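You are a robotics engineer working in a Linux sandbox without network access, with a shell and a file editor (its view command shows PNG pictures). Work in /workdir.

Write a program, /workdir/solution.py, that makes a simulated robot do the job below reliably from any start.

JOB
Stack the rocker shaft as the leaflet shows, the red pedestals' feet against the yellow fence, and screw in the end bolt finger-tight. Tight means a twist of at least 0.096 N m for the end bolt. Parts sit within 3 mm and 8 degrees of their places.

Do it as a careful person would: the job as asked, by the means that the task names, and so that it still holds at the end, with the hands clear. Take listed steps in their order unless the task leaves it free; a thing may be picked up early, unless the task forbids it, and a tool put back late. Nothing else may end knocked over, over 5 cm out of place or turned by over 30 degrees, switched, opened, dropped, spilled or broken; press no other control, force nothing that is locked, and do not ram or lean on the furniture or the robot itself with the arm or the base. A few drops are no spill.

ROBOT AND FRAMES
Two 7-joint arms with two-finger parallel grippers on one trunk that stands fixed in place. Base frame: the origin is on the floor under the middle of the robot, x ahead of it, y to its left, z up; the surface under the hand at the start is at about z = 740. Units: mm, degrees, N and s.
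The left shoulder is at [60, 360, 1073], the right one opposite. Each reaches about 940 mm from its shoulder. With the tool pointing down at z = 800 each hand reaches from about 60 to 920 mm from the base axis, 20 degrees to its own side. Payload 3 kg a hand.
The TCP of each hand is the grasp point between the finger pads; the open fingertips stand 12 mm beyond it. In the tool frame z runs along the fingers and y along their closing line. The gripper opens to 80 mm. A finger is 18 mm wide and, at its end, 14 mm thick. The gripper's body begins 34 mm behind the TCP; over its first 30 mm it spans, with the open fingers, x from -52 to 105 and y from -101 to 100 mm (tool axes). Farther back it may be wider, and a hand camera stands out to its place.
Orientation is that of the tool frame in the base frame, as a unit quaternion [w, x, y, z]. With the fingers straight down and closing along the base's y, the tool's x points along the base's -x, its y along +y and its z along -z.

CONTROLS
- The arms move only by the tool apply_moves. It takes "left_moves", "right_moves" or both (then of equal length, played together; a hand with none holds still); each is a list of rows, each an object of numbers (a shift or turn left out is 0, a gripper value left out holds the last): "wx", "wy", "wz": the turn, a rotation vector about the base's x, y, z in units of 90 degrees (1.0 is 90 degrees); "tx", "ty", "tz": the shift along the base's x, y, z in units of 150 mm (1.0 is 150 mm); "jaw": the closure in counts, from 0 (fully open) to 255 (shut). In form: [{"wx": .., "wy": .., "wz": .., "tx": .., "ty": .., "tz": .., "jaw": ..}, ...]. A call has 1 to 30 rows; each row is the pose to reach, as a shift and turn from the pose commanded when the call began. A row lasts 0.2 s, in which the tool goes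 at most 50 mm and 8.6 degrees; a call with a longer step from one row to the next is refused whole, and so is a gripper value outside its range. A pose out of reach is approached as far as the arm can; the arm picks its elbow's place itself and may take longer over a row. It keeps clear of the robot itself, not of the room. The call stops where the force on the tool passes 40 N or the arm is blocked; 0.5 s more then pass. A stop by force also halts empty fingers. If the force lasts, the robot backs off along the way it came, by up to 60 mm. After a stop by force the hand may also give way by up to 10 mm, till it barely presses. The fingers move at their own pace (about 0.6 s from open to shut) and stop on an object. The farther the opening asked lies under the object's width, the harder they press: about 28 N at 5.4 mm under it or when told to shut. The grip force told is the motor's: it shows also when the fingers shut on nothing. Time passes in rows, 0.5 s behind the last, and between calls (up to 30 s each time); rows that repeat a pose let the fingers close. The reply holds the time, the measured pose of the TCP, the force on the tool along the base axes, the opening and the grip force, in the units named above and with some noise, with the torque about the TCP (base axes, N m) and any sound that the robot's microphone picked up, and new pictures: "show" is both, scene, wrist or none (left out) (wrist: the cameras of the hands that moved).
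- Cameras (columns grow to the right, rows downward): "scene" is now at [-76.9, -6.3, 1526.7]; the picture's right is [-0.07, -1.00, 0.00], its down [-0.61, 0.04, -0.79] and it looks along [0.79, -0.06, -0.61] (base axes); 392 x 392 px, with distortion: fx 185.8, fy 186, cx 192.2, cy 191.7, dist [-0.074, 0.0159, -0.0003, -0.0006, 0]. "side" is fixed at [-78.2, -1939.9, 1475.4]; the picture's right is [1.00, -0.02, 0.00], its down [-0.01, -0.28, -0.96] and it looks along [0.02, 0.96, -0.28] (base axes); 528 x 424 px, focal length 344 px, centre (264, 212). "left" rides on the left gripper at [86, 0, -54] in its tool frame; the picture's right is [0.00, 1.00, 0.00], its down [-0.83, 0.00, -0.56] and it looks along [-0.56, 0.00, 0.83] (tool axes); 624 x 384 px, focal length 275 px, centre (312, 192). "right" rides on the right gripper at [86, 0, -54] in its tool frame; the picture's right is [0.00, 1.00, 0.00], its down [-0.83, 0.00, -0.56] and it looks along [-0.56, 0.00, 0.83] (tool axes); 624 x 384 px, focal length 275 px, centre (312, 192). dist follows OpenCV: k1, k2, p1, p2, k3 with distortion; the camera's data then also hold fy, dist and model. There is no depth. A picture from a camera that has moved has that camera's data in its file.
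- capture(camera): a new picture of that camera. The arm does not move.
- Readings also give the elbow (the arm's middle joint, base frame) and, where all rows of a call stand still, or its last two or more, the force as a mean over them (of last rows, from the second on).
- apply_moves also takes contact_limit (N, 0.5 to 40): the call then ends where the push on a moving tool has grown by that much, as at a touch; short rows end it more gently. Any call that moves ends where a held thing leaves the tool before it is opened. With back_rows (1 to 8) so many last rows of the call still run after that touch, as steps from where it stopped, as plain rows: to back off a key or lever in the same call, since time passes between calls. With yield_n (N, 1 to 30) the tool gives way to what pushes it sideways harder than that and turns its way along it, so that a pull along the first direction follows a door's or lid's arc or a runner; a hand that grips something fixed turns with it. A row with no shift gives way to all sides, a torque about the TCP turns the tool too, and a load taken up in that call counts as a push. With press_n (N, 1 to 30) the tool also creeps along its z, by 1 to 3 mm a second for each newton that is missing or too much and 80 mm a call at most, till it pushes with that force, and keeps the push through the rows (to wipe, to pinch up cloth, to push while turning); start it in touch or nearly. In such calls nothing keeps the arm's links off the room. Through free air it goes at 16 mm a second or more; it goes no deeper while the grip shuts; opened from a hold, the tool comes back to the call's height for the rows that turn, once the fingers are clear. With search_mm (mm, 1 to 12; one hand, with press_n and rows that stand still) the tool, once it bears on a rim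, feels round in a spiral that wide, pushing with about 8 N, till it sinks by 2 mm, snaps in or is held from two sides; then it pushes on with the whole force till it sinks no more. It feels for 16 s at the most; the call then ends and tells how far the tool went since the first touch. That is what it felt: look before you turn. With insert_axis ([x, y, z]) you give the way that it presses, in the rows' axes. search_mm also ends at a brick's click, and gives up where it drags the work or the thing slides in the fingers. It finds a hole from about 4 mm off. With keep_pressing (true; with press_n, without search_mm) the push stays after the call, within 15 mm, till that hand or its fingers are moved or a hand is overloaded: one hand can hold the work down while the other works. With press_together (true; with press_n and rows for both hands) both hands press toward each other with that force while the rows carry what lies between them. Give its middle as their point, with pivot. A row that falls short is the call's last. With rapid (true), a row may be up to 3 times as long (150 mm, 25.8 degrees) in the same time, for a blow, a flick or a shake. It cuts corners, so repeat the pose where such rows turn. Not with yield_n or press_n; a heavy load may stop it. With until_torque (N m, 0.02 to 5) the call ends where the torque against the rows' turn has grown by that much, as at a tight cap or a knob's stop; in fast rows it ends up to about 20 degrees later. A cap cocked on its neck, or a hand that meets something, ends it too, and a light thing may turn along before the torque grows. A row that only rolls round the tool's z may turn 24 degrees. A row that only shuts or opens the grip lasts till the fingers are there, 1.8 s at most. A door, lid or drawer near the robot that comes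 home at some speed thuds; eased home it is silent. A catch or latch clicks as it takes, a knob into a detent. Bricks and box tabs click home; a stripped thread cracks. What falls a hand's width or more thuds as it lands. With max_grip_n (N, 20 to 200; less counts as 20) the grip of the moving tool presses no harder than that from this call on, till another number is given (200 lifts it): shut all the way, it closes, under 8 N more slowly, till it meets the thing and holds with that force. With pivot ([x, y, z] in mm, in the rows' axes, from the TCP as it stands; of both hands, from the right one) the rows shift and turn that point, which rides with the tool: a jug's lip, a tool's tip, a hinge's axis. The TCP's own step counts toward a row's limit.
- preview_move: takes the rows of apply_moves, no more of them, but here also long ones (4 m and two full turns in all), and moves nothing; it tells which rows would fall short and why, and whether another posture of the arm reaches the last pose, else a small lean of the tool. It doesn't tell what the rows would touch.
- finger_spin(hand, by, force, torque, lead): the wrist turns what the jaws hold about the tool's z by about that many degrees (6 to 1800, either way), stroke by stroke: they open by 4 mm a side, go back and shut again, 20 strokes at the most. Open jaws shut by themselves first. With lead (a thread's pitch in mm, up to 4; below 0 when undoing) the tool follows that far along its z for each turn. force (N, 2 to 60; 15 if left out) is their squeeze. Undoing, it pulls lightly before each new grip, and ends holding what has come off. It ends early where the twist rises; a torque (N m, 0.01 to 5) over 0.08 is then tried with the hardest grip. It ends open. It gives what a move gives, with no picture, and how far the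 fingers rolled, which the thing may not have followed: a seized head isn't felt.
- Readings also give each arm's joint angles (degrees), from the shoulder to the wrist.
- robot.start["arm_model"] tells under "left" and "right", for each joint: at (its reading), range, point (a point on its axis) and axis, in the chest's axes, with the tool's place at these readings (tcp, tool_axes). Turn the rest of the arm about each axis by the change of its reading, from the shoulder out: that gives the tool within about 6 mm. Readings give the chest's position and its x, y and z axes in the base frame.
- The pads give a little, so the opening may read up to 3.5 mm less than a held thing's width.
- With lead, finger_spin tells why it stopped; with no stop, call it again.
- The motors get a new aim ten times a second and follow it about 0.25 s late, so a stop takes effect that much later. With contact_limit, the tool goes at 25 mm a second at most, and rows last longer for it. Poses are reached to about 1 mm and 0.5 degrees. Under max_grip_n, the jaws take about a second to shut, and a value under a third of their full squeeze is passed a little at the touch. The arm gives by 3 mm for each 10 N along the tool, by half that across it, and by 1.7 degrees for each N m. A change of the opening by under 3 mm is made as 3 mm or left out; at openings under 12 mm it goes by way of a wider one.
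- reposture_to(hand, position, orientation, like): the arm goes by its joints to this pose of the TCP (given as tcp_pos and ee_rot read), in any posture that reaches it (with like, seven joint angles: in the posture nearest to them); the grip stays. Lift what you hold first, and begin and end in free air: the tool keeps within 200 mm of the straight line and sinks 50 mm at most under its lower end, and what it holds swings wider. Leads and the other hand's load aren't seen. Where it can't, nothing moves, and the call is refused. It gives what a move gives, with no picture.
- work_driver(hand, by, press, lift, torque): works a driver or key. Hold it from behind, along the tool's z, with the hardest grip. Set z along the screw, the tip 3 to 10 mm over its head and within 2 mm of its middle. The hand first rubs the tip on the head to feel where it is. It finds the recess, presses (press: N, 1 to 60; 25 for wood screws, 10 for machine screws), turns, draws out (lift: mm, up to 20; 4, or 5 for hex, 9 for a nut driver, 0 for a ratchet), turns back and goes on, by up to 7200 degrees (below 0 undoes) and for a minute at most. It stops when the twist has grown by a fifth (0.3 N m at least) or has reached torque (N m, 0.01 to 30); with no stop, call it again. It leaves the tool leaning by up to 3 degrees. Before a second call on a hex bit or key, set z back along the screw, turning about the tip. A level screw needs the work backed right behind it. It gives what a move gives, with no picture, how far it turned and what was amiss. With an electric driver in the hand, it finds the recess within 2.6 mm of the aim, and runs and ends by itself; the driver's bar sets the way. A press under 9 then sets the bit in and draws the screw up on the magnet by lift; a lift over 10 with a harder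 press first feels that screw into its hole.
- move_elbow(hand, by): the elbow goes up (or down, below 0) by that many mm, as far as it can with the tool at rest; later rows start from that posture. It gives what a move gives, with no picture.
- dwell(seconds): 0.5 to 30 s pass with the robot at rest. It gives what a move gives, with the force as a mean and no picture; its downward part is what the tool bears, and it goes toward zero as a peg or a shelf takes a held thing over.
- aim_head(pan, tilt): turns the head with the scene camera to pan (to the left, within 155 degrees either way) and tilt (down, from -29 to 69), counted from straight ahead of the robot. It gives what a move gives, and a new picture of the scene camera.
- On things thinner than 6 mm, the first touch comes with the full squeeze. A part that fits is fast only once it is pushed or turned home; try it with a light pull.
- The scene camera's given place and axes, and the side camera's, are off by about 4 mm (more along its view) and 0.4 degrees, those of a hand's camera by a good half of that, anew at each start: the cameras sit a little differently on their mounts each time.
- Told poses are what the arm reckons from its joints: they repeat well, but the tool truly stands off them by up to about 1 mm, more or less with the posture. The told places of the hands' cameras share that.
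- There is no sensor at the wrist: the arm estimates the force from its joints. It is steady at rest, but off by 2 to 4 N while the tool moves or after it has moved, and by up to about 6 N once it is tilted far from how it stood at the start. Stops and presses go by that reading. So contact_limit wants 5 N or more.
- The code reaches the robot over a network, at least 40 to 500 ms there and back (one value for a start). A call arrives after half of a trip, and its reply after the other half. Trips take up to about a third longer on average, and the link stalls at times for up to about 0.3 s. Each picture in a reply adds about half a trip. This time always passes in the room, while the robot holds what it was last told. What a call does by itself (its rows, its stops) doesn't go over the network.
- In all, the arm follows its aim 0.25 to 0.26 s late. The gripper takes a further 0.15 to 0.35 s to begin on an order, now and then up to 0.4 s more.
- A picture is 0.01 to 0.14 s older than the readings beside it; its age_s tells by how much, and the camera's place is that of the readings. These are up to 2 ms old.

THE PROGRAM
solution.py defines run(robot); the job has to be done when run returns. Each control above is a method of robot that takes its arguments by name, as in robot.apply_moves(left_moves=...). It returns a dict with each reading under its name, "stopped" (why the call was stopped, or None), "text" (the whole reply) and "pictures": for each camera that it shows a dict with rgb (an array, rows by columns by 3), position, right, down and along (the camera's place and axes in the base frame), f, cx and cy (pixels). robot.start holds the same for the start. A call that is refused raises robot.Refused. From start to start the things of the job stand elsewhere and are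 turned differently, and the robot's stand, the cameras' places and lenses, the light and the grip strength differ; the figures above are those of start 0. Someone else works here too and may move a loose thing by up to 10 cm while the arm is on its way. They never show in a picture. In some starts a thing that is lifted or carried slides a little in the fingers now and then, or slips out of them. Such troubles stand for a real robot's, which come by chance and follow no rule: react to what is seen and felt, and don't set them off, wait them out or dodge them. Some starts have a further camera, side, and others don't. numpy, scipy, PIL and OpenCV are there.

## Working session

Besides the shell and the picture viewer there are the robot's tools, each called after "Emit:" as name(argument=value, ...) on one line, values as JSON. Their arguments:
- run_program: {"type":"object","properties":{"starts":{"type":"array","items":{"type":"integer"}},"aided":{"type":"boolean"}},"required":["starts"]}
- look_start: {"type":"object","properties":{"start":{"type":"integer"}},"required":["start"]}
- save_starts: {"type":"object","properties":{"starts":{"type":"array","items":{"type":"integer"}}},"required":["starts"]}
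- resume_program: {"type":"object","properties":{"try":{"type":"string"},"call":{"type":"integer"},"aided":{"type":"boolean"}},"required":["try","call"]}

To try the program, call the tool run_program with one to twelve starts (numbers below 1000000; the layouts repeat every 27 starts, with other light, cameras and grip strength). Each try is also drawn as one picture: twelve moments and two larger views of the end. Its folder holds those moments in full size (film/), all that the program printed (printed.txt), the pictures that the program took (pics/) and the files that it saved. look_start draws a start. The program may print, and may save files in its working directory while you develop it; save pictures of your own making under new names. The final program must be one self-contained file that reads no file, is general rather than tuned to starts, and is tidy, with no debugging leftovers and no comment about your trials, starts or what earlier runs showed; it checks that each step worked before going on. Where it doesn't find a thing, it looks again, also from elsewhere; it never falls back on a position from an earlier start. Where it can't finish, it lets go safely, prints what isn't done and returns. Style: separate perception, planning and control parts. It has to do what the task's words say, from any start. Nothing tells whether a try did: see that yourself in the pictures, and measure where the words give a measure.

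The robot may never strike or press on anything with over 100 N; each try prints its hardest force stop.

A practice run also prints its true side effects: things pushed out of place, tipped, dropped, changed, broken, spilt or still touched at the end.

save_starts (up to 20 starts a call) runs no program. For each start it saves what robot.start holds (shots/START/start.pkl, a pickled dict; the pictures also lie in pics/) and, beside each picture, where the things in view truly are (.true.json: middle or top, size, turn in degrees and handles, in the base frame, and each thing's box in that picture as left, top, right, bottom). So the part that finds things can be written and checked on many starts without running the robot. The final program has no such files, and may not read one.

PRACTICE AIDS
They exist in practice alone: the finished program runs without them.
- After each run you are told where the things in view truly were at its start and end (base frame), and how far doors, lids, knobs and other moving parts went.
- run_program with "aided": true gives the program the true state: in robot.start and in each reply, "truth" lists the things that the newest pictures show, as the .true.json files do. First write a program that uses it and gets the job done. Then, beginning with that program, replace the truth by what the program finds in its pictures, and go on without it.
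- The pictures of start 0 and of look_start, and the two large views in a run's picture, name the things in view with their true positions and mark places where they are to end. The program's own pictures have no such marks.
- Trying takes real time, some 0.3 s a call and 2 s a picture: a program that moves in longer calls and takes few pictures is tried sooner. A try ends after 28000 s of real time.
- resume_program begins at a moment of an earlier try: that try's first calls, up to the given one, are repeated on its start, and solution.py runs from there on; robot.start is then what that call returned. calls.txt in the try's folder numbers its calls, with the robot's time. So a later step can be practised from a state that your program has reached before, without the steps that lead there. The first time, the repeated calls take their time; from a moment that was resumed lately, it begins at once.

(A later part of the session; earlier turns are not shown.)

```bash
cd /workdir; cat src/g_plan.py
```

```text
# ======================================================================================================
# Planning: holds
# ======================================================================================================

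MIDDLE_YAW = {"left": -72.0, "right": 72.0}  # of what each wrist can turn


@dataclass(frozen=True, eq=False)
class Hold:
    """How a hand meets a part: this point of the part's frame lies at this point of the tool's frame."""
    point: tuple
    at: tuple
    width: float          # of the part between the pads
    turn: float = 180.0   # the hand's yaw less the part's
    pitch: float = 0.0    # the hand's, when the part is upright
    roll: float = 0.0
    opening: float = 80.0

    def pose(self, thing, near_yaw):
        yaw = near_yaw + wrap(thing.yaw + self.turn - near_yaw)
        return hand_pose(thing.world(self.point), (yaw, self.pitch - self.lean(thing), self.roll), self.at)

    def lean(self, thing):
        return np.cos(np.radians(self.turn)) * thing.tilt

    def part(self, kind, pose):
        """The part that a hand at this pose, with the hold's own pitch, has in its fingers."""
        spin = 180 - self.turn
        return Thing(kind, tool_point(pose, self.at) - rot_z(pose[3] - self.turn) @ self.point, pose[3] - 180, 0, spin)

    def as_found(self, thing, pose, width):
        """The hold in which a hand at this pose truly has its part."""
        at = (thing.world(self.point) - pose[:3]) @ tool_axes(*pose[3:])
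        return replace(self, at=at, width=width, turn=pose[3] - thing.yaw - thing.spin, pitch=self.pitch - thing.tilt)

    def is_like(self, other, kind):
        """Whether it is as good as the other hold.  The bolt has to lie on the axis about which the wrist spins."""
        if kind is BOLT:
            return np.hypot(*self.at[:2]) < 1.5 and self.at[2] < 13 and abs(self.pitch) < 5
        slid = np.linalg.norm(np.subtract(self.at, other.at))
        return slid < 4.5 and abs(wrap(self.turn - other.turn)) < 12 and abs(self.pitch - other.pitch) < 15

    def turned(self, thing, turn, pitch, **changes):
        """This hold with the hand at that pitch as the thing lies now."""
        hold = replace(self, turn=turn, **changes)
        return replace(hold, pitch=pitch + hold.lean(thing))


def around(middles, offsets):
    return tuple(middle + offset for offset in offsets for middle in middles)


ANY_TURN = tuple(range(0, 360, 15))
ROCKER_GRIPS = ((Hold((4, -5, 7), (0, 0, 6.5), 68.1), (180, 0)),
                (Hold((0, 0, 7), (0, 0, 6.5), 24.4), around((90, 270), (0, -15, 15))))
# For each kind its grips with the turns that suit them.  The first one takes a part down the shaft.
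GRIPS = {
    BLACK_ROCKER: ROCKER_GRIPS,
    SILVER_ROCKER: ROCKER_GRIPS,
    PEDESTAL: ((Hold((25.5, 0, 8.5), (7.5, 0, 9.5), 37.3), (180,)),
               (Hold((22, 0, 9), (0, 0, 6.5), 37.3), (0, 180)),
               (Hold((8.5, 0, 9), (0, 0, 6.5), 42.5), (90, 270))),
    BANJO: ((Hold((0, 0, 5), (0, 0, 8.5), 25.8), around((180, 0), (0, -20, 20, -40, 40))),),
    SPRING: ((Hold((0, 0, 10), (0, 0, 5), 20.2), ANY_TURN),),
    RING: ((Hold((0, 0, 2.5), (0, 0, 5.5), 21.6), ANY_TURN),),
    WASHER: ((Hold((0, 0, 2), (0, 0, 9), 26.5), ANY_TURN),),
    BOLT: ((Hold((0, 0, 17), (0, 0, 9), 17.5), tuple(range(30, 360, 60))),),
}
SHAFT_PITCHES, CARRY_PITCHES = (0, -15), (0, -12, 10, -24, 20, -35, -44)
PITCH_RANGE = (-43, 26)  # of a hand whose fingers are down on the table
MOST_TURN = 77           # of a part that is picked up there, and let go of a little higher
MOST_FALL = 20.0         # by how much higher
# How a part on the shaft is turned straight: two fingertips push a rocker square, or pinch the banjo's nipple.
ROCKER_SQUARING = Hold((-10.4, -2.5, 7), (0, 0, 10), 34, 193.5, opening=34)
SQUARING = {BLACK_ROCKER: ROCKER_SQUARING, SILVER_ROCKER: ROCKER_SQUARING, BANJO: Hold((-15.5, 0, 7), (0, 0, 12), 0, opening=60)}


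def shaft_grips(thing):
    """The grips, turns and pitches with which a thing can go straight to its place in the stack."""
    grip, turns = GRIPS[thing.kind][0]
    if thing.leaning:
        yield grip, 0, -thing.tilt
    elif thing.upright:
        for pitch in SHAFT_PITCHES[:1 if thing.kind is BOLT else None]:
            yield from ((grip, turn, pitch) for turn in (turns if thing.kind.round or thing.kind is BOLT else turns[:1]))


def righting(thing):
    """The next tilt toward upright at which a thing comes to rest, and the nearest to it that one turn of the hand gives."""
    rest = max([0, *(tilt for tilt, spin in thing.kind.falls if abs(spin - thing.spin) < 45 and tilt < thing.tilt - 30)])
    return rest, max(rest, thing.tilt - MOST_TURN + 10 * (rest == 0))


def ways_to_leave(thing):
    """The pairs of such tilts with which a thing may be put down: nearer to upright, or else as it lay."""
    return dict.fromkeys([righting(thing), (thing.tilt, thing.tilt)])


def carry_grips(thing, tilt):
    """The grips, turns and pitches with which a thing can be let go of elsewhere at this tilt."""
    if thing.upright:
        for pitch, (grip, turns) in product(CARRY_PITCHES, GRIPS[thing.kind]):
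            yield from ((grip, turn, pitch) for turn in turns)
        return
    across = (rot_z(-thing.spin) @ [0, 1, 0])
    low, high = np.sort(thing.kind.corners @ across)[[0, -1]]
    middle = thing.kind.cloud.mean(0) * [1, 1, 0] + thing.kind.height / 2 * UP
    grip = Hold(middle + ((low + high) / 2 - middle @ across) * across, (0, 0, 6), high - low - 1)
    spare = max(0, np.ptp(PITCH_RANGE) - (thing.tilt - tilt))
    for share in (0.5, 0.1, 0.9, 0.3, 0.7) if spare else (0,):
        yield grip, 0, PITCH_RANGE[0] + share * spare
        yield grip, 180, PITCH_RANGE[1] - share * spare


def clear_of_floor(hand, hold, thing):
    """The hold, taken nearer to the fingertips if they would else touch what the thing lies on."""
    pose = hold.pose(thing, 0)
    lift = max(0, min(thing.floor, TABLE + RACK_TOP) + hand_depths(hand, pose, hold.opening)[:6].max() - pose[2])
    return replace(hold, at=hold.at - lift * tool_axes(*pose[3:])[2])


def pressing_points(thing, way):
    """Points of the thing's frame where a fingertip can press on it to drag it that way, the handiest first."""
    way = np.asarray(way, float)
    if not thing.upright:
        return [(np.r_[thing.middle[:2], thing.world(thing.kind.corners)[:, 2].max()] - thing.place) @ thing.axes]
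    if thing.kind is SPRING:  # it would tip over unless it is held down by its trailing rim
        return [-8.5 * way @ thing.axes + thing.kind.height * UP]
    points = []
    for outline, _, top in thing.kind.slabs[-1 if thing.kind is BOLT else 0:]:
        outward = outline - outline.mean(0)
        inset = outline - 4.5 * outward / np.linalg.norm(outward, axis=1, keepdims=True)
        points.append(np.c_[inset, np.full(len(inset), top)])
    points = np.vstack(points)
    best = [np.argmax(thing.world(points) @ rot_z(angle) @ way) for angle in (0, -50, 50)]
    return list(points[list(dict.fromkeys(best))])


def pressing_hold(thing, point, yaw, pitch, roll, opening):
    """The hold in which the lowest corner of the fingers is on that point of the thing."""
    opening = np.clip(opening, 0, 80)
    corners = grid([-8.5, 8.5], [-opening / 2 - 14.5, opening / 2 + 14.5], [11])
    corner = corners[(corners @ tool_axes(yaw, pitch, roll)[2]).argmin()]
    return Hold(point, corner, 0, roll=roll, opening=opening).turned(thing, yaw - thing.yaw, pitch)


# ======================================================================================================
# Planning: actions
# ======================================================================================================

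TRANSIT = TABLE + SHAFT_TOP + 40  # a TCP this high takes the hand and its load over everything
HOVER, NEAR = 90.0, 35.0          # heights over a part from which the hand looks at it
POSTURE = np.array([-10.0, 18, 46, 110, -55, 38, -112])  # at the post: the elbow out, so that the wrist can swing low
ABOVE = 9.0                       # the height over the shaft's end from which a part is fed on
MOST_TRIED = 5                    # parts that are thought of moving, to get at one
SQUEEZE = -5.0                    # the room that a slow hand may make do with, if there is no other way


@dataclass
class Action:
    """A hand's visit to a part, to stack it, to carry it off or to drag it off."""
    purpose: str
    hand: str
    thing: Thing
    hold: Hold
    way: list             # from the hand's post to above the part
    room: float           # the least on that way
    pose: np.ndarray      # at the part
    joints: np.ndarray    # at the part
    target: Thing = None  # where the part ends, if on the table
    onward: list = None   # from the part to its target


@dataclass
class Threading:
    """The poses that take a held part onto the shaft and down to its seat."""
    target: Thing
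    above: np.ndarray
    on: np.ndarray
    swing: list
    release: np.ndarray
    away: np.ndarray


class Planner:
    def __init__(self, models, scene):
        self.models, self.scene = models, scene
        self.postures = {hand: (models[hand].follow(POSTURE, self.post(hand)) or [POSTURE])[0] for hand in HANDS}
        self.joints = dict(self.postures)  # of each arm as it last stood at its post
        self.pressings = {}                # what the slow search for a way to press on a part has found

    def post(self, hand):
        """Where a hand starts and ends each action: before the shaft's end, its camera looking straight down."""
        stand = self.scene.stand
        return np.r_[stand.world([-75, 0, TRANSIT - TABLE]), stand.yaw - 180 * SIDE[hand], -CAMERA_TILT, 0]

    def obstacles(self, without=None, parts=True):
        scene = self.scene
        things = [scene.stand, *scene.stack, *(thing for thing in scene.things if parts or thing.kind is RACK)]
        return Obstacles([leaflet_bulk(scene.leaflets), *(bulk(thing) for thing in things if thing is not without)])

    def hands_for(self, thing):
        return sorted(HANDS, key=lambda hand: np.linalg.norm(self.models[hand].shoulder - thing.place))

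    # ---- ways ----

    def ways_up(self, hand, pose):
        """Ways from a pose near the table to the hand's post."""
        inward = unit((self.models[hand].shoulder - pose[:3]) * [1, 1, 0])
        backward = -tool_axes(*pose[3:])[:, 2] * [1, 1, 0]
        hub = np.array([520, 220 * SIDE[hand], TRANSIT, pose[3], 0, 0])
        for shift in (0 * inward, 250 * backward, 70 * inward, 120 * np.array([0, SIDE[hand], 0]), 140 * inward):
            top = at_height(moved(pose, shift), max(TRANSIT, pose[2]))
            yield [pose, top, self.post(hand)]
            yield [pose, top, hub, self.post(hand)]

    def way_home(self, hand, joints, pose, opening):
        """The roomiest way to the post from wherever the hand is, and its room."""
        obstacles, best = self.obstacles(), ([at_height(pose, max(TRANSIT, pose[2])), self.post(hand)], -AMPLE)
        for first in (pose, moved(pose, NEAR * UP), moved(pose, HOVER * UP), moved(pose, -60 * tool_axes(*pose[3:])[:, 2])):
            start = obstacles.trace(self.models[hand], joints, [pose, first], opening, least=SQUEEZE)
            for way in self.ways_up(hand, first) if start else ():
                traced = obstacles.trace(self.models[hand], start[0], way, opening, least=best[1] + 2)
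                if traced:
                    best = way, min(traced[1], start[1])
                if best[1] > AMPLE / 2:
                    return best
        return best

    def visit(self, purpose, hand, thing, hold, obstacles, least=-0.01):
        """The action that brings the hand to this hold, or None if there is no way."""
        model, pose = self.models[hand], hold.pose(thing, MIDDLE_YAW[hand])
        if model.stretched(pose)[0] < 0 or obstacles.hand_room(hand, pose, hold.opening) < least:
            return None
        hover = moved(pose, HOVER * UP)
        load = None if purpose == "drag" else (bulk(thing) - pose[:3]) @ tool_axes(*pose[3:])
        for way in self.ways_up(hand, hover):
            above = obstacles.trace(model, self.joints[hand], way[::-1], hold.opening, load, least)
            if above:
                down = obstacles.trace(model, above[0], [hover, pose], hold.opening, least=least)
                return down and Action(purpose, hand, thing, hold, way[::-1], above[1], pose, down[0])
        return None

    def room_at(self, action, pose, joints, start):
        """The room on an action's last stretch, if it goes from `start` to this pose; None if there is too little."""
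        obstacles, model = self.obstacles(action.thing), self.models[action.hand]
        traced = obstacles.trace(model, joints, [start, moved(pose, 22 * UP), pose], action.hold.opening,
                                 least=(SQUEEZE if action.purpose == "drag" else 0) - 1)
        return traced and traced[1]

    def gripping(self, purpose, thing, grips, obstacles):
        """The actions that take a thing with one of these grips, roughly the safest first."""
        holds = []
        for hand, (rank, (grip, turn, pitch)), margin in product(self.hands_for(thing), enumerate(grips), (14, 7)):
            hold = grip.turned(thing, turn, pitch, opening=min(80, grip.width + margin))
            hold = clear_of_floor(hand, hold, thing)
            pose = hold.pose(thing, MIDDLE_YAW[hand])
            reach = self.models[hand].stretched(pose)[0]
            if reach > 0 and hold.at[2] < 11.6 and obstacles.hand_room(hand, pose, hold.opening) > -0.01:
                room = obstacles.hand_room(hand, moved(pose, 6 * UP), hold.opening)
                awkward = abs(pose[3] - 1.7 * MIDDLE_YAW[hand]) / 40 + max(0, 60 - reach) / 10
                holds.append((abs(pitch) / 4 - min(room, 6) - margin / 2 + awkward + rank / 100, hand, hold))
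        for _, hand, hold in sorted(holds, key=lambda entry: entry[0])[:30]:
            action = self.visit(purpose, hand, thing, hold, obstacles)
            if action:
                yield action

    # ---- stacking ----

    def threading(self, hand, kind, hold):
        """How a part in this hold goes from the hand's post to its seat; None if it can't."""
        scene, model, end = self.scene, self.models[hand], self.scene.shaft_ends[hand]
        obstacles, post = self.obstacles(), self.post(hand)
        bottom = end[2] - 2.5 if kind is BOLT else scene.seat + end[2] - TABLE - SHAFT_TOP
        # The last two are taken from the side, where no rocker arm lies under the fingers.
        facing = post[3] + 90 * SIDE[hand] * (kind in (WASHER, BOLT))
        yaw = facing - hold.turn if kind.round or kind is BOLT else scene.stand.yaw
        target = Thing(kind, np.r_[end[:2], bottom], yaw)
        seated = hold.pose(target, facing)

        def pose(rise, pitch=hold.pitch):
            return hand_pose(target.world(hold.point) + rise * UP, (seated[3], pitch, 0), hold.at)

        def clear(pose, away):
            return min(obstacles.hand_room(hand, *state) for state in product((pose, moved(pose, away / 3)), (hold.width, hold.opening))) >= 0

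        top = end[2] - bottom
        swung, backward = -84 if kind is PEDESTAL else -75, rot_z(seated[3]) @ [60, 0, 15]
        for pitch, away, most in ((hold.pitch, 40 * UP, 11), (swung, backward, 50)):
            for fall in np.arange(0.5, min(most, max(top - 2, 1)), 1.2):
                release = pose(fall, pitch)
                if not clear(release, away):
                    continue
                depth = max(top - min(9.5 + kind.height, 17 + kind.height / 2), fall)
                swing = [] if pitch == hold.pitch else [pose(depth, pitch - 4), pose(depth, pitch)]
                plan = Threading(target, pose(top + ABOVE), pose(depth), swing, release, moved(release, away))
                stops = [post, at_height(plan.above, TRANSIT), plan.on, *swing[1:], release]
                down = obstacles.trace(model, self.joints[hand], stops, hold.width, about=hold.at)
                if down and obstacles.trace(model, down[0], [release, plan.away, post], hold.opening):
                    return plan
                if not obstacles.trace(model, self.joints[hand], stops[:-1], hold.width, about=hold.at):
                    break
        return None

    def squaring(self, hand, thing):
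        """The poses from which, and at which, the fingertips turn a stacked part straight; None if they can't."""
        hold, obstacles, post = SQUARING[thing.kind], self.obstacles(thing), self.post(hand)
        thing = replace(thing, place=np.r_[self.scene.shaft_ends[hand][:2], thing.place[2]])
        for pitch, rise in product((-82, -75, -68), range(0, 10, 2)):
            pose = moved(replace(hold, pitch=pitch).pose(thing, post[3]), rise * UP)
            ready = moved(pose, rot_z(pose[3]) @ [45, 0, 10])
            if obstacles.hand_room(hand, pose, hold.opening) >= 0 and \
                    obstacles.trace(self.models[hand], self.joints[hand], [post, ready, pose], hold.opening):
                return ready, pose
        return None

    def stacking(self, thing, obstacles):
        """An action that takes this part straight to the shaft, or None."""
        known = {}
        for action in self.gripping("stack", thing, list(shaft_grips(thing)), obstacles):
            key = action.hand, action.hold.pitch
            if key not in known:
                known[key] = self.threading(action.hand, thing.kind, action.hold)
            if known[key]:
                return action
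        return None

    # ---- making room ----

    def free_spots(self, hand, thing):
        """Places on the table with room all round, those handy for this hand first."""
        spots = self.scene.spots
        spots = spots[spots[:, 0] < self.scene.stand.place[0] - 90]
        room = self.obstacles(thing).tree.query(spots)[0]
        cost = np.linalg.norm(spots[:, :2] - [510, 170 * SIDE[hand]], axis=1) + 8 * np.maximum(75 - room, 0)
        chosen = []
        for spot in spots[np.argsort(cost)]:
            if len(chosen) < 3 and all(np.linalg.norm(spot - other) > 90 for other in chosen):
                chosen.append(spot)
        return chosen

    def handy(self, thing, obstacles):
        """Whether a part that lies so could be stacked at once, or else be turned toward upright."""
        if any(shaft_grips(thing)):
            return bool(self.stacking(thing, obstacles))
        return any(self.gripping("carry", thing, list(carry_grips(thing, righting(thing)[1])), obstacles))

    def setting_down(self, hand, thing, hold, tilts, joints, starts, obstacles):
        """Where a held thing can be put so that it is easy to take again, and the way there from one of the starts.

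        `tilts` tells how it is to come to rest, and how it is to be let go of."""
        model, around_it = self.models[hand], self.obstacles(thing)
        yaws = sorted(range(0, 360, 45), key=lambda yaw: abs(wrap(yaw + hold.turn - starts[0][0][3])))
        for spot, yaw in product(self.free_spots(hand, thing), yaws):
            target, let_go = (resting(thing.kind, spot, yaw, tilt, thing.spin) for tilt in tilts)
            pose = hold.pose(let_go, MIDDLE_YAW[hand])
            fall = max(0.5, TABLE + hand_depths(hand, pose, hold.opening).max() - pose[2])
            pose = moved(pose, fall * UP)
            hover = moved(pose, HOVER * UP)
            load = (bulk(let_go) - pose[:3]) @ tool_axes(*pose[3:])
            if fall > MOST_FALL or around_it.hand_room(hand, pose, hold.opening) < -0.01:
                continue
            for start, top in product(starts, (hover, at_height(hover, TRANSIT))):
                over = obstacles.trace(model, joints, [*start, top, hover], hold.width, load)
                if over and around_it.trace(model, over[0], [hover, pose], hold.opening):
                    if self.handy(target, around_it):
                        return target, [*start, top, hover, pose]
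                    break
        return None

    def putting_aside(self, hand, thing, hold):
        """The same for a hand at its post."""
        places = (self.setting_down(hand, thing, hold, tilts, self.joints[hand], [[self.post(hand)]], self.obstacles())
                  for tilts in ways_to_leave(thing))
        return next(filter(None, places), None)

    def carrying(self, thing, obstacles):
        """Actions that carry a part to a free place.  Those that turn a fallen one toward upright come first."""
        for tilts, turn in product(ways_to_leave(thing), (0, 90, 45, 90) if thing.on_its_head else (0,)):
            thing.yaw += turn  # on its head the bolt is round, so it can be tipped to any side
            for action in islice(self.gripping("carry", thing, list(carry_grips(thing, tilts[1])), obstacles), 6):
                joints = self.models[action.hand].follow(action.joints, action.way[-1])
                starts = [action.way[:-2:-1], action.way[:-3:-1], action.way[:0:-1]]
                found = joints and self.setting_down(action.hand, thing, action.hold, tilts, joints[0], starts, obstacles)
                if found:
                    yield replace(action, target=found[0], onward=found[1])

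    def pressing(self, hand, thing, coarse, fine):
        """Holds in which a fingertip is on a part, found by a search for the roomiest pose; with their room."""
        model = self.models[hand]

        def room(point, values, obstacles):
            hold = pressing_hold(thing, point, *values)
            pose = hold.pose(thing, MIDDLE_YAW[hand])
            reach, spheres = model.stretched(pose)
            return min(2 * reach - 2, obstacles.hand_room(hand, pose, hold.opening) if reach > -40 else 0, obstacles.arm_room(hand, *spheres))

        def cost(values, point, obstacles):
            return -min(room(point, values, obstacles), 10) + np.abs(values[1:3]).sum() / 50 + max(0, abs(values[0] - MIDDLE_YAW[hand]) - 165)

        def improved(values, point, step, count, obstacles):
            simplex = values + np.r_[np.zeros((1, 4)), step * np.eye(4)]
            best = minimize(cost, values, (point, obstacles), "Nelder-Mead", options=dict(initial_simplex=simplex, maxfev=count))
            return best.fun, best.x, point

        angles = grid(MIDDLE_YAW[hand] + span(160, 20), np.arange(-55, 35, 14), span(55, 11), [0, 80])
        trials = [(cost(values, point, coarse), values, point) for point in pressing_points(thing, [0, SIDE[hand], 0]) for values in angles]
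        for keep, *search_by in ((40, 7, 40, coarse), (10, 5, 100, coarse), (5, 3, 150, fine)):
            unlike = []
            for _, values, point in sorted(trials, key=lambda trial: trial[0]):
                if len(unlike) < keep and all(np.abs(values - other).max() > 21 for other, _ in unlike):
                    unlike.append((values, point))
            trials = [improved(*start, *search_by) for start in unlike]
        return [(room(point, values, fine), hand, pressing_hold(thing, point, *values)) for _, values, point in trials]

    def dragging(self, thing, obstacles):
        """Actions that drag a part out of a corner where the fingers can't close on it."""
        coarse, obstacles = obstacles, Obstacles([obstacles.points, fine_bulk(self.scene.stand, self.scene.leaflets)])
        case = thing, len(self.scene.stack), *thing.place.round(), round(thing.yaw)
        if case not in self.pressings:
            self.pressings[case] = [entry for hand in HANDS if thing.floor == TABLE for entry in self.pressing(hand, thing, coarse, obstacles)]
        holds = [(room - slack, hand, hold) for room, hand, hold in self.pressings[case] for slack in (0.7, 2.5)]
        shifts = sorted(grid([0, -25, -50, -80, 20], [150, 120, 90, 60, 35], [0]), key=lambda shift: 0.6 * shift[0] - shift[1])
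        cloud = bulk(thing)
        for room, hand, hold in sorted(holds, key=lambda entry: -entry[0]):
            least = min(room, 0)
            action = least > SQUEEZE and self.visit("drag", hand, thing, hold, obstacles, least)
            for shift in np.multiply(shifts, [1, SIDE[hand], 0]) if action else ():
                onward = [action.pose, moved(action.pose, shift), moved(action.pose, shift + NEAR * UP)]
                gap = min(obstacles.distance(cloud + share * shift) for share in np.linspace(0.05, 1, 20))
                if gap > min(3, obstacles.distance(cloud) - 1) and obstacles.trace(self.models[hand], action.joints, onward, hold.opening, least=least):
                    yield replace(action, target=replace(thing, place=thing.place + shift), onward=onward)
                    break

    def in_the_way(self, action):
        """The loose parts that the hand, or the part that it drags, would touch."""
        hand, thing, dragged = action.hand, action.thing, action.purpose == "drag"
        stops = [action.pose, action.way[-1], *(action.onward if dragged else [action.pose])]
        states = [(pose, reached[1]) for pose, reached in self.models[hand].along(action.joints, stops) if reached]
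        swept = np.vstack([bulk(thing) + share * dragged * (action.target.place - thing.place) for share in np.linspace(0, 1, 20)])

        def touched(other):
            alone = Obstacles([bulk(other)], table=-np.inf, other_arm=np.inf)
            return alone.distance(swept) < 3 * dragged or any(
                min(alone.hand_room(hand, pose, action.hold.opening), alone.arm_room(hand, *spheres)) < -1 for pose, spheres in states)

        return [other for other in self.scene.things if other is not thing and other.kind is not RACK and touched(other)]

    def freeing(self, thing, tried):
        """The next action that helps to get this part into the open: on the part itself or on one in its way.

        The list `tried` collects the parts that have been thought of."""
        if thing in tried or len(tried) >= MOST_TRIED:
            return None
        tried.append(thing)
        action = next(self.carrying(thing, self.obstacles(thing)), None)
        if action:
            return action
        fixed, options = self.obstacles(thing, parts=False), []
        for action in chain(islice(self.carrying(thing, fixed), 2), islice(self.dragging(thing, fixed), 4)):
            blockers = self.in_the_way(action)
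            if not blockers:
                return action
            options.append(blockers)
            if action.purpose == "carry" and len(tried) == 1:
                break
        return next(filter(None, (self.freeing(blocker, tried) for blocker in chain(*sorted(options, key=len)))), None)

    def cornered(self):
        """The parts behind the stand, which get harder to reach as the stack grows; the outermost first."""
        stand = self.scene.stand
        places = {thing: (thing.middle - stand.place) @ stand.axes for thing in self.scene.things if thing.kind is not RACK}
        return sorted((thing for thing, (x, y, _) in places.items() if x > 55 and abs(y) < 75), key=lambda thing: -abs(places[thing][1]))

    def next_action(self, kind):
        """What to do next so that a part of this kind gets onto the shaft; None if nothing helps."""
        # Parts at the front go first: they are in the way of the hand while the stack is low.
        things = sorted((thing for thing in self.scene.things if thing.kind is kind),
                        key=lambda thing: np.linalg.norm(thing.place - self.scene.stand.world([-150, 0, 0])))
        actions = chain((self.freeing(thing, []) for thing in self.cornered() if not self.scene.stack),
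                        (self.stacking(thing, self.obstacles(thing)) for thing in things),
                        (self.freeing(thing, []) for thing in things))
        return next(filter(None, actions), None)
```

```bash
cd /workdir; cat src/h_arm.py src/f_reach.py src/e_look.py
```

```text
# ======================================================================================================
# Control: one arm
# ======================================================================================================

FREE_STEP, CARRY_STEP, TURN_STEP = 45.0, 30.0, 8.0  # per row of a call


class Arm:
    """Moves one hand through poses and keeps track of its readings."""

    def __init__(self, robot, hand):
        self.robot, self.hand = robot, hand
        self.reply = robot.start
        self.mount_error = np.zeros(6)
        self.pose = np.zeros(6)
        self.take_measured_pose()

    def reading(self, name):
        return np.array(self.reply[f"{self.hand}_{name}"], float)

    @property
    def opening(self):
        return float(self.reading("grip_width"))

    @property
    def joints(self):
        return self.reading("joint angles")

    def measured(self):
        axes = Rotation.from_quat(np.roll(self.reading("ee_rot"), -1)).as_matrix()
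        yaw = self.pose[3] + wrap(np.degrees(np.arctan2(-axes[0, 1], axes[1, 1])) - self.pose[3])
        pitch, roll = np.degrees([np.arctan2(-axes[2, 0], -axes[2, 2]), np.arcsin(axes[2, 1])])
        return np.r_[self.reading("tcp_pos"), yaw, pitch, roll], axes

    def take_measured_pose(self):
        self.pose, self.axes = self.measured()

    def play(self, poses, opening=None, look=False, **options):
        """Run one row for each pose.  Tells whether the hand got to the end."""
        for first in range(0, len(poses), 30):
            chunk, rows = poses[first:first + 30], []
            for pose in chunk:
                turn = Rotation.from_matrix(tool_axes(*pose[3:]) @ self.axes.T).as_rotvec(degrees=True)
                values = np.r_[(pose[:3] - self.pose[:3]) / 150, turn / 90]
                rows.append(dict(zip(("tx", "ty", "tz", "wx", "wy", "wz"), map(float, values))))
                if opening is not None:
                    rows[-1]["jaw"] = float(np.clip(255 * (1 - opening / 80), 0, 255))
            show = "wrist" if look and first + 30 >= len(poses) else "none"
            self.reply = self.robot.apply_moves(**{self.hand + "_moves": rows}, show=show, **options)
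            began = self.pose
            self.pose, self.axes = chunk[-1].copy(), tool_axes(*chunk[-1][3:])
            miss = self.measured()[0] - self.pose
            if self.reply["stopped"] or np.linalg.norm(miss[:3]) > 7 or np.abs(miss[3:]).max() > 4:
                place = self.reading("tcp_pos")
                self.pose = min([began, *chunk], key=lambda pose: np.linalg.norm(pose[:3] - place))
                self.take_measured_pose()
                return False
        return True

    def move(self, *stops, step=FREE_STEP, turn=TURN_STEP, about=(0, 0, 0), rest=0, **options):
        poses = [self.pose]
        for stop in stops:
            poses += between(poses[-1], stop, step, turn, about)
        return self.play(poses[1:] + poses[-1:] * rest, **options)

    def settle(self, pose, **options):
        """In free air, take out what is left between the measured pose and this one."""
        self.take_measured_pose()
        return self.move(pose, rest=1, **options)

    def set_opening(self, opening, look=False):
        self.play([self.pose], opening, look)
        return self.opening

    def reposture(self, joints):
        """Take the posture that is nearest to these joints, if the robot finds a way to."""
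        orientation = np.roll(Rotation.from_matrix(self.axes).as_quat(), 1)
        with suppress(self.robot.Refused):
            self.reply = self.robot.reposture_to(hand=self.hand, position=self.pose[:3].tolist(),
                                                 orientation=orientation.tolist(), like=joints.tolist())
            self.take_measured_pose()

    def spin(self, angle, torque, lead):
        """Screw in what is between the fingers.  Tells why that stopped early, if it did."""
        wrist = self.joints[6]
        self.reply = self.robot.finger_spin(hand=self.hand, by=angle, force=15, torque=torque, lead=lead)
        self.pose = self.pose + [0, 0, 0, SIDE[self.hand] * (self.joints[6] - wrist), 0, 0]
        self.take_measured_pose()
        return self.reply["stopped"]

    def view(self):
        """The picture of the last reply, or else a new one."""
        if self.hand not in (self.reply.get("pictures") or {}):
            self.play([self.pose], look=True)
        return View(self.reply, self.hand, self.mount_error)

# ======================================================================================================
# Planning: what an arm reaches and what it would touch
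# ======================================================================================================

SIDE = {"left": 1, "right": -1}
# Boxes in the right tool's frame that hold the gripper's body, its plug, its camera with the bracket, and
# the handle on the wrist.  The left hand is its mirror image.
BODY_BOXES = np.array([((-22, 22), (-102, 102), (-108, -34)), ((-52, -22), (-17, 17), (-78, -38)),
                       ((77, 106), (-14, 14), (-76, -44)), ((22, 85), (-8, 8), (-108, -66)),
                       ((-38, 38), (-90, 0), (-146, -106))], float)
FINGER_GAP, BODY_GAP, ARM_GAP = 1.2, 4.0, 6.0  # what each should keep from anything
WRIST_HEIGHT, WRIST_OFFSET, ARM_LENGTH = 212.0, 88.0, 716.0
OTHER_ARM = 340.0  # from the middle plane to an arm that is parked
AMPLE = 30.0       # more room than this isn't counted


class ArmModel:
    """The kinematics of one arm.  Like the robot, it follows a path with the least change of its joints."""

    def __init__(self, start, hand):
        model, chest = start["arm_model"][hand], np.array(start["chest axes"], float).T
        origin = np.array(start["chest position"], float)
        self.hand, self.zero, self.limits = hand, np.array(model["at"]), np.array(model["range"]) + [4, -4]
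        self.limits[3, 0] = 34  # the elbow stays bent
        self.points, self.tcp = (np.array(model[name]) @ chest.T + origin for name in ("point", "tcp"))
        self.shoulder = self.points[1]
        self.lines = np.array([unit(chest @ axis) for axis in model["axis"]])
        self.axes = Rotation.from_matrix(chest @ np.array(model["tool_axes"]).T).as_matrix()
        self.inward = -SIDE[hand] * np.sign(self.lines[5, 1])
        self.forward = np.sign(self.lines[4] @ (self.points[5] - self.points[3]))

    def frames(self, joints):
        turns = Rotation.from_rotvec(self.lines * (joints - self.zero)[:, None], degrees=True).as_matrix()
        turn, shift, points, lines = np.eye(3), np.zeros(3), [], []
        for point, line, own in zip(self.points, self.lines, turns):
            points.append(turn @ point + shift)
            lines.append(turn @ line)
            turn = turn @ own
            shift = points[-1] - turn @ point
        return turn @ self.tcp + shift, turn @ self.axes, np.array(points), np.array(lines)

    def follow(self, joints, pose):
        """The joints with which it arrives at a nearby pose, and spheres that hold the arm there; None if it can't."""
        goal, free = tool_axes(*pose[3:]), np.ones(7)
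        for _ in range(14):
            tcp, axes, points, lines = self.frames(joints)
            turn = goal @ axes.T
            miss = np.r_[(pose[:3] - tcp) / 300, (turn - turn.T)[[2, 0, 1], [1, 2, 0]] / 2]
            if np.abs(miss).max() < 0.004:
                return joints, self.spheres(pose, points[5], -self.forward * lines[4], self.inward * lines[5])
            slopes = np.vstack([np.cross(lines, tcp - points).T / 300, lines.T]) * free
            change = slopes.T @ np.linalg.solve(slopes @ slopes.T + 0.0005 * np.eye(6), miss)
            joints = np.clip(joints + np.degrees(change) / max(1, np.abs(change).max() / 0.4), *self.limits.T)
            free[3:5] = [joints[k] not in self.limits[k] for k in (3, 4)]  # the other joints make up for one at its stop
        return None

    def along(self, joints, stops, about=(0, 0, 0)):
        """The poses of a way through these stops, each with what `follow` tells of it.  It ends where the arm fails."""
        for start, end in zip(stops, stops[1:]):
            for pose in between(start, end, 25, 15, about):
                reached = self.follow(joints, pose)
                yield pose, reached
                if reached is None:
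                    return
                joints = reached[0]

    def stretched(self, pose):
        """How much reach it has to spare at a far pose, and spheres that roughly hold the arm there."""
        along = tool_axes(*pose[3:])[:, 2]
        top = pose[:3] - WRIST_HEIGHT * along
        across = unit(np.cross(along, self.shoulder - top))
        wrist = top + WRIST_OFFSET * np.cross(across, along)
        spheres = self.spheres(pose, wrist, unit(self.shoulder - wrist), -SIDE[self.hand] * across)
        return ARM_LENGTH - np.linalg.norm(self.shoulder - wrist), spheres

    @staticmethod
    def spheres(pose, wrist, back, inward):
        forearm = np.array([(0, 0), (0, 45), (0, 78), (70, 85), (140, 70), (210, 15), (280, 0), (384, 0)]) @ [back, inward]
        flange = tool_point(pose, np.outer([125, 165, 205, 245], -UP))
        return np.vstack([wrist + forearm, flange]), np.array([55, 56, 52, 42, 44, 62, 60, 110, 47, 46, 46, 48])


def mirrored(boxes):
    return np.stack([boxes[:, 0], -boxes[:, 1, ::-1], boxes[:, 2]], 1)


def hand_boxes(hand, opening):
    """Boxes that hold the fingers (the first six) and the rest of the hand, and the gap that each should keep."""
    finger = np.array(FINGER_BOXES, float) + [[0], [opening / 2], [0]]
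    boxes = np.vstack([finger, mirrored(finger), BODY_BOXES if hand == "right" else mirrored(BODY_BOXES)])
    return boxes, np.r_[[FINGER_GAP] * 6, [BODY_GAP] * len(BODY_BOXES)]


def hand_depths(hand, pose, opening):
    """How far each box of the hand, with its gap, reaches below the TCP."""
    boxes, gaps = hand_boxes(hand, opening)
    return (boxes * -tool_axes(*pose[3:])[2][:, None]).max(2).sum(1) + gaps


def bulk(thing):
    return thing.world({RACK: RACK_BULK, STAND: STAND_BULK}.get(thing.kind, thing.kind).cloud)


def leaflet_bulk(feet):
    """Points on the faces of the leaflets, and some way behind them."""
    rises = np.outer(np.arange(0, LEAFLET_HEIGHT + 1, 11), [LEAFLET_LEAN, 0, 1])
    faces = np.c_[feet[::2], np.full(len(feet[::2]), TABLE)][:, None] + rises
    return np.vstack([faces.reshape(-1, 3), *(faces[::2, ::2].reshape(-1, 3) + [depth, 0, 0] for depth in (20, 40, 60))])


def fine_bulk(stand, feet):
    """Points on the fence and on the leaflets behind it, so close together that no corner of the hand fits between them."""
    feet = feet[np.abs(feet[:, 1] - stand.place[1]) < 250]
    faces = np.c_[feet, np.full(len(feet), TABLE)][:, None] + np.outer(np.arange(0, LEAFLET_HEIGHT, 3), [LEAFLET_LEAN, 0, 1])
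    fence = [along_outline(FENCE, z, 3)[0] for z in np.arange(PLATE_TOP, FENCE_TOP, 3)]
    return np.vstack([faces.reshape(-1, 3), stand.world(np.vstack(fence))])


class Obstacles:
    """Things as points, with the table and the other arm.  Room is what is left beyond the gaps to be kept."""

    def __init__(self, clouds, table=TABLE, other_arm=OTHER_ARM):
        self.points, self.table, self.other_arm = np.vstack(clouds), table, other_arm
        self.tree = cKDTree(self.points)

    def hand_room(self, hand, pose, opening):
        axes = tool_axes(*pose[3:])
        boxes, gaps = hand_boxes(hand, opening)
        near = (self.points[self.tree.query_ball_point(pose[:3] - 70 * axes[:, 2], 145)] - pose[:3]) @ axes
        beyond = np.abs(near[:, None] - boxes.mean(2)) - np.ptp(boxes, axis=2) / 2
        distances = np.linalg.norm(np.maximum(beyond, 0), axis=2) + np.minimum(beyond.max(2), 0)
        return min((distances - gaps).min(initial=AMPLE), pose[2] - hand_depths(hand, pose, opening).max() - self.table)

    def arm_room(self, hand, centres, radii):
        distances = np.min([self.tree.query(centres)[0], centres[:, 2] - self.table, SIDE[hand] * centres[:, 1] + self.other_arm], 0)
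        return (distances - radii).min() - ARM_GAP

    def distance(self, points):
        return self.tree.query(points)[0].min()

    def trace(self, model, joints, stops, opening, load=None, least=-0.01, about=(0, 0, 0)):
        """The joints at the end of a way through these poses and the least room on it; None if that is under `least`.

        `load` holds points of a carried thing in the tool frame."""
        room = AMPLE
        for pose, reached in model.along(joints, stops, about):
            if reached is None:
                return None
            joints, spheres = reached
            room = min(room, self.arm_room(model.hand, *spheres), self.hand_room(model.hand, pose, opening))
            if load is not None:
                room = min(room, self.distance(tool_point(pose, load)) - BODY_GAP)
            if room < least:
                return None
        return joints, room


# ======================================================================================================
# Perception: close looks at a part on the table, in the hand and on the shaft
# ======================================================================================================

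SEEN = 0.3  # under this score, close views don't show a thing


def table_spots(surroundings):
    """Places on the table top, well away from its edges."""
    beyond = np.pad(surroundings[10:], ((10, 0), (0, 0)), constant_values=True)  # the map begins at about the near edge
    cells = np.argwhere(~grown(beyond, 75)[::10, ::10]) * 10
    return np.c_[MAP_CORNER + MAP_CELL * cells, np.full(len(cells), TABLE)]


def on_table(views, thing):
    """The exact pose of a thing that should lie about there; None if it doesn't."""
    kind = thing.kind
    trials = [confirm(views, thing)]
    if trials[0][1] < kind.sure + 0.1 or not thing.upright or kind is BOLT:
        trials.append(any_pose(views, kind, thing.spot))
    elif kind.slabs is BLACK_ROCKER.slabs:  # upside down it looks much the same
        trials.append(confirm(views, resting(kind, trials[0][0].spot, trials[0][0].yaw + 180, *kind.falls[0])))
    found, score = likeliest(views, trials)[0]
    if kind is BOLT and found.upright:
        found.yaw = thing.yaw + wrap(6 * (found.yaw - thing.yaw)) / 6
    found = fit_thing(views, found, (2, 2, 0.01, 4, 6 if found.leaning else 0.001))
    if found.on_its_head:
        found.yaw = thing.yaw
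    return found if score > SEEN else None


def in_hand(gripped, view, expected):
    """The pose of a held part, by how its edges have moved since the picture of the grip; None if they aren't found."""
    points, tangents = visible_edges(expected, gripped.eye)
    normals = normals_of(*(gripped.project(expected.world(p)) for p in (points, points + 0.1 * tangents)))
    band, doubled = span(4, 1)[:, None, None] * normals, (normals[:, 0] ** 2 - normals[:, 1] ** 2, 2 * normals.prod(1))
    centre = expected.middle

    def posed(change):
        thing = replace(expected, yaw=expected.yaw + change[3], tilt=expected.tilt + change[4])
        return replace(thing, place=thing.place + centre - thing.middle + change[:3])

    def profiles(picture, change):
        pixels = (picture.project(posed(change).world(points)) + band).astype(np.float32)
        strength = sum(cv2.remap(image.astype(np.float32), pixels, None, cv2.INTER_LINEAR) * share
                       for image, share in zip(picture.grain, doubled))
        return unit((strength - strength.mean(0)).ravel())

    def cost(change):
        return 0.02 * np.log1p(np.sum((change / [1, 0.7, 2, 4, 5]) ** 2)) - before @ profiles(view, change)

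    before = profiles(gripped, np.zeros(5))
    rough = min(grid([-2, 0, 2], [0], np.arange(-8, 3), span(6, 6), span(20, 4)), key=cost)
    simplex = rough + np.r_[np.zeros((1, 5)), np.diag([0.6, 0.4, 0.6, 2, 2])]
    best = minimize(cost, rough, method="Nelder-Mead", options=dict(initial_simplex=simplex, xatol=0.05, fatol=0.001))
    return posed(best.x) if -best.fun > SEEN else None


def on_shaft(view, target):
    """The height and turn of the part that went onto the shaft last; None if it isn't seen."""
    yaws = [0] if target.kind.round else span(45, 3)
    found, score = match_thing([view], target, grid(span(1, 1), span(1, 1), np.arange(-2, 12)), yaws)
    return fit_thing([view], found, (0.7, 0.7, 2, 4, 0.01)) if score > SEEN else None
```

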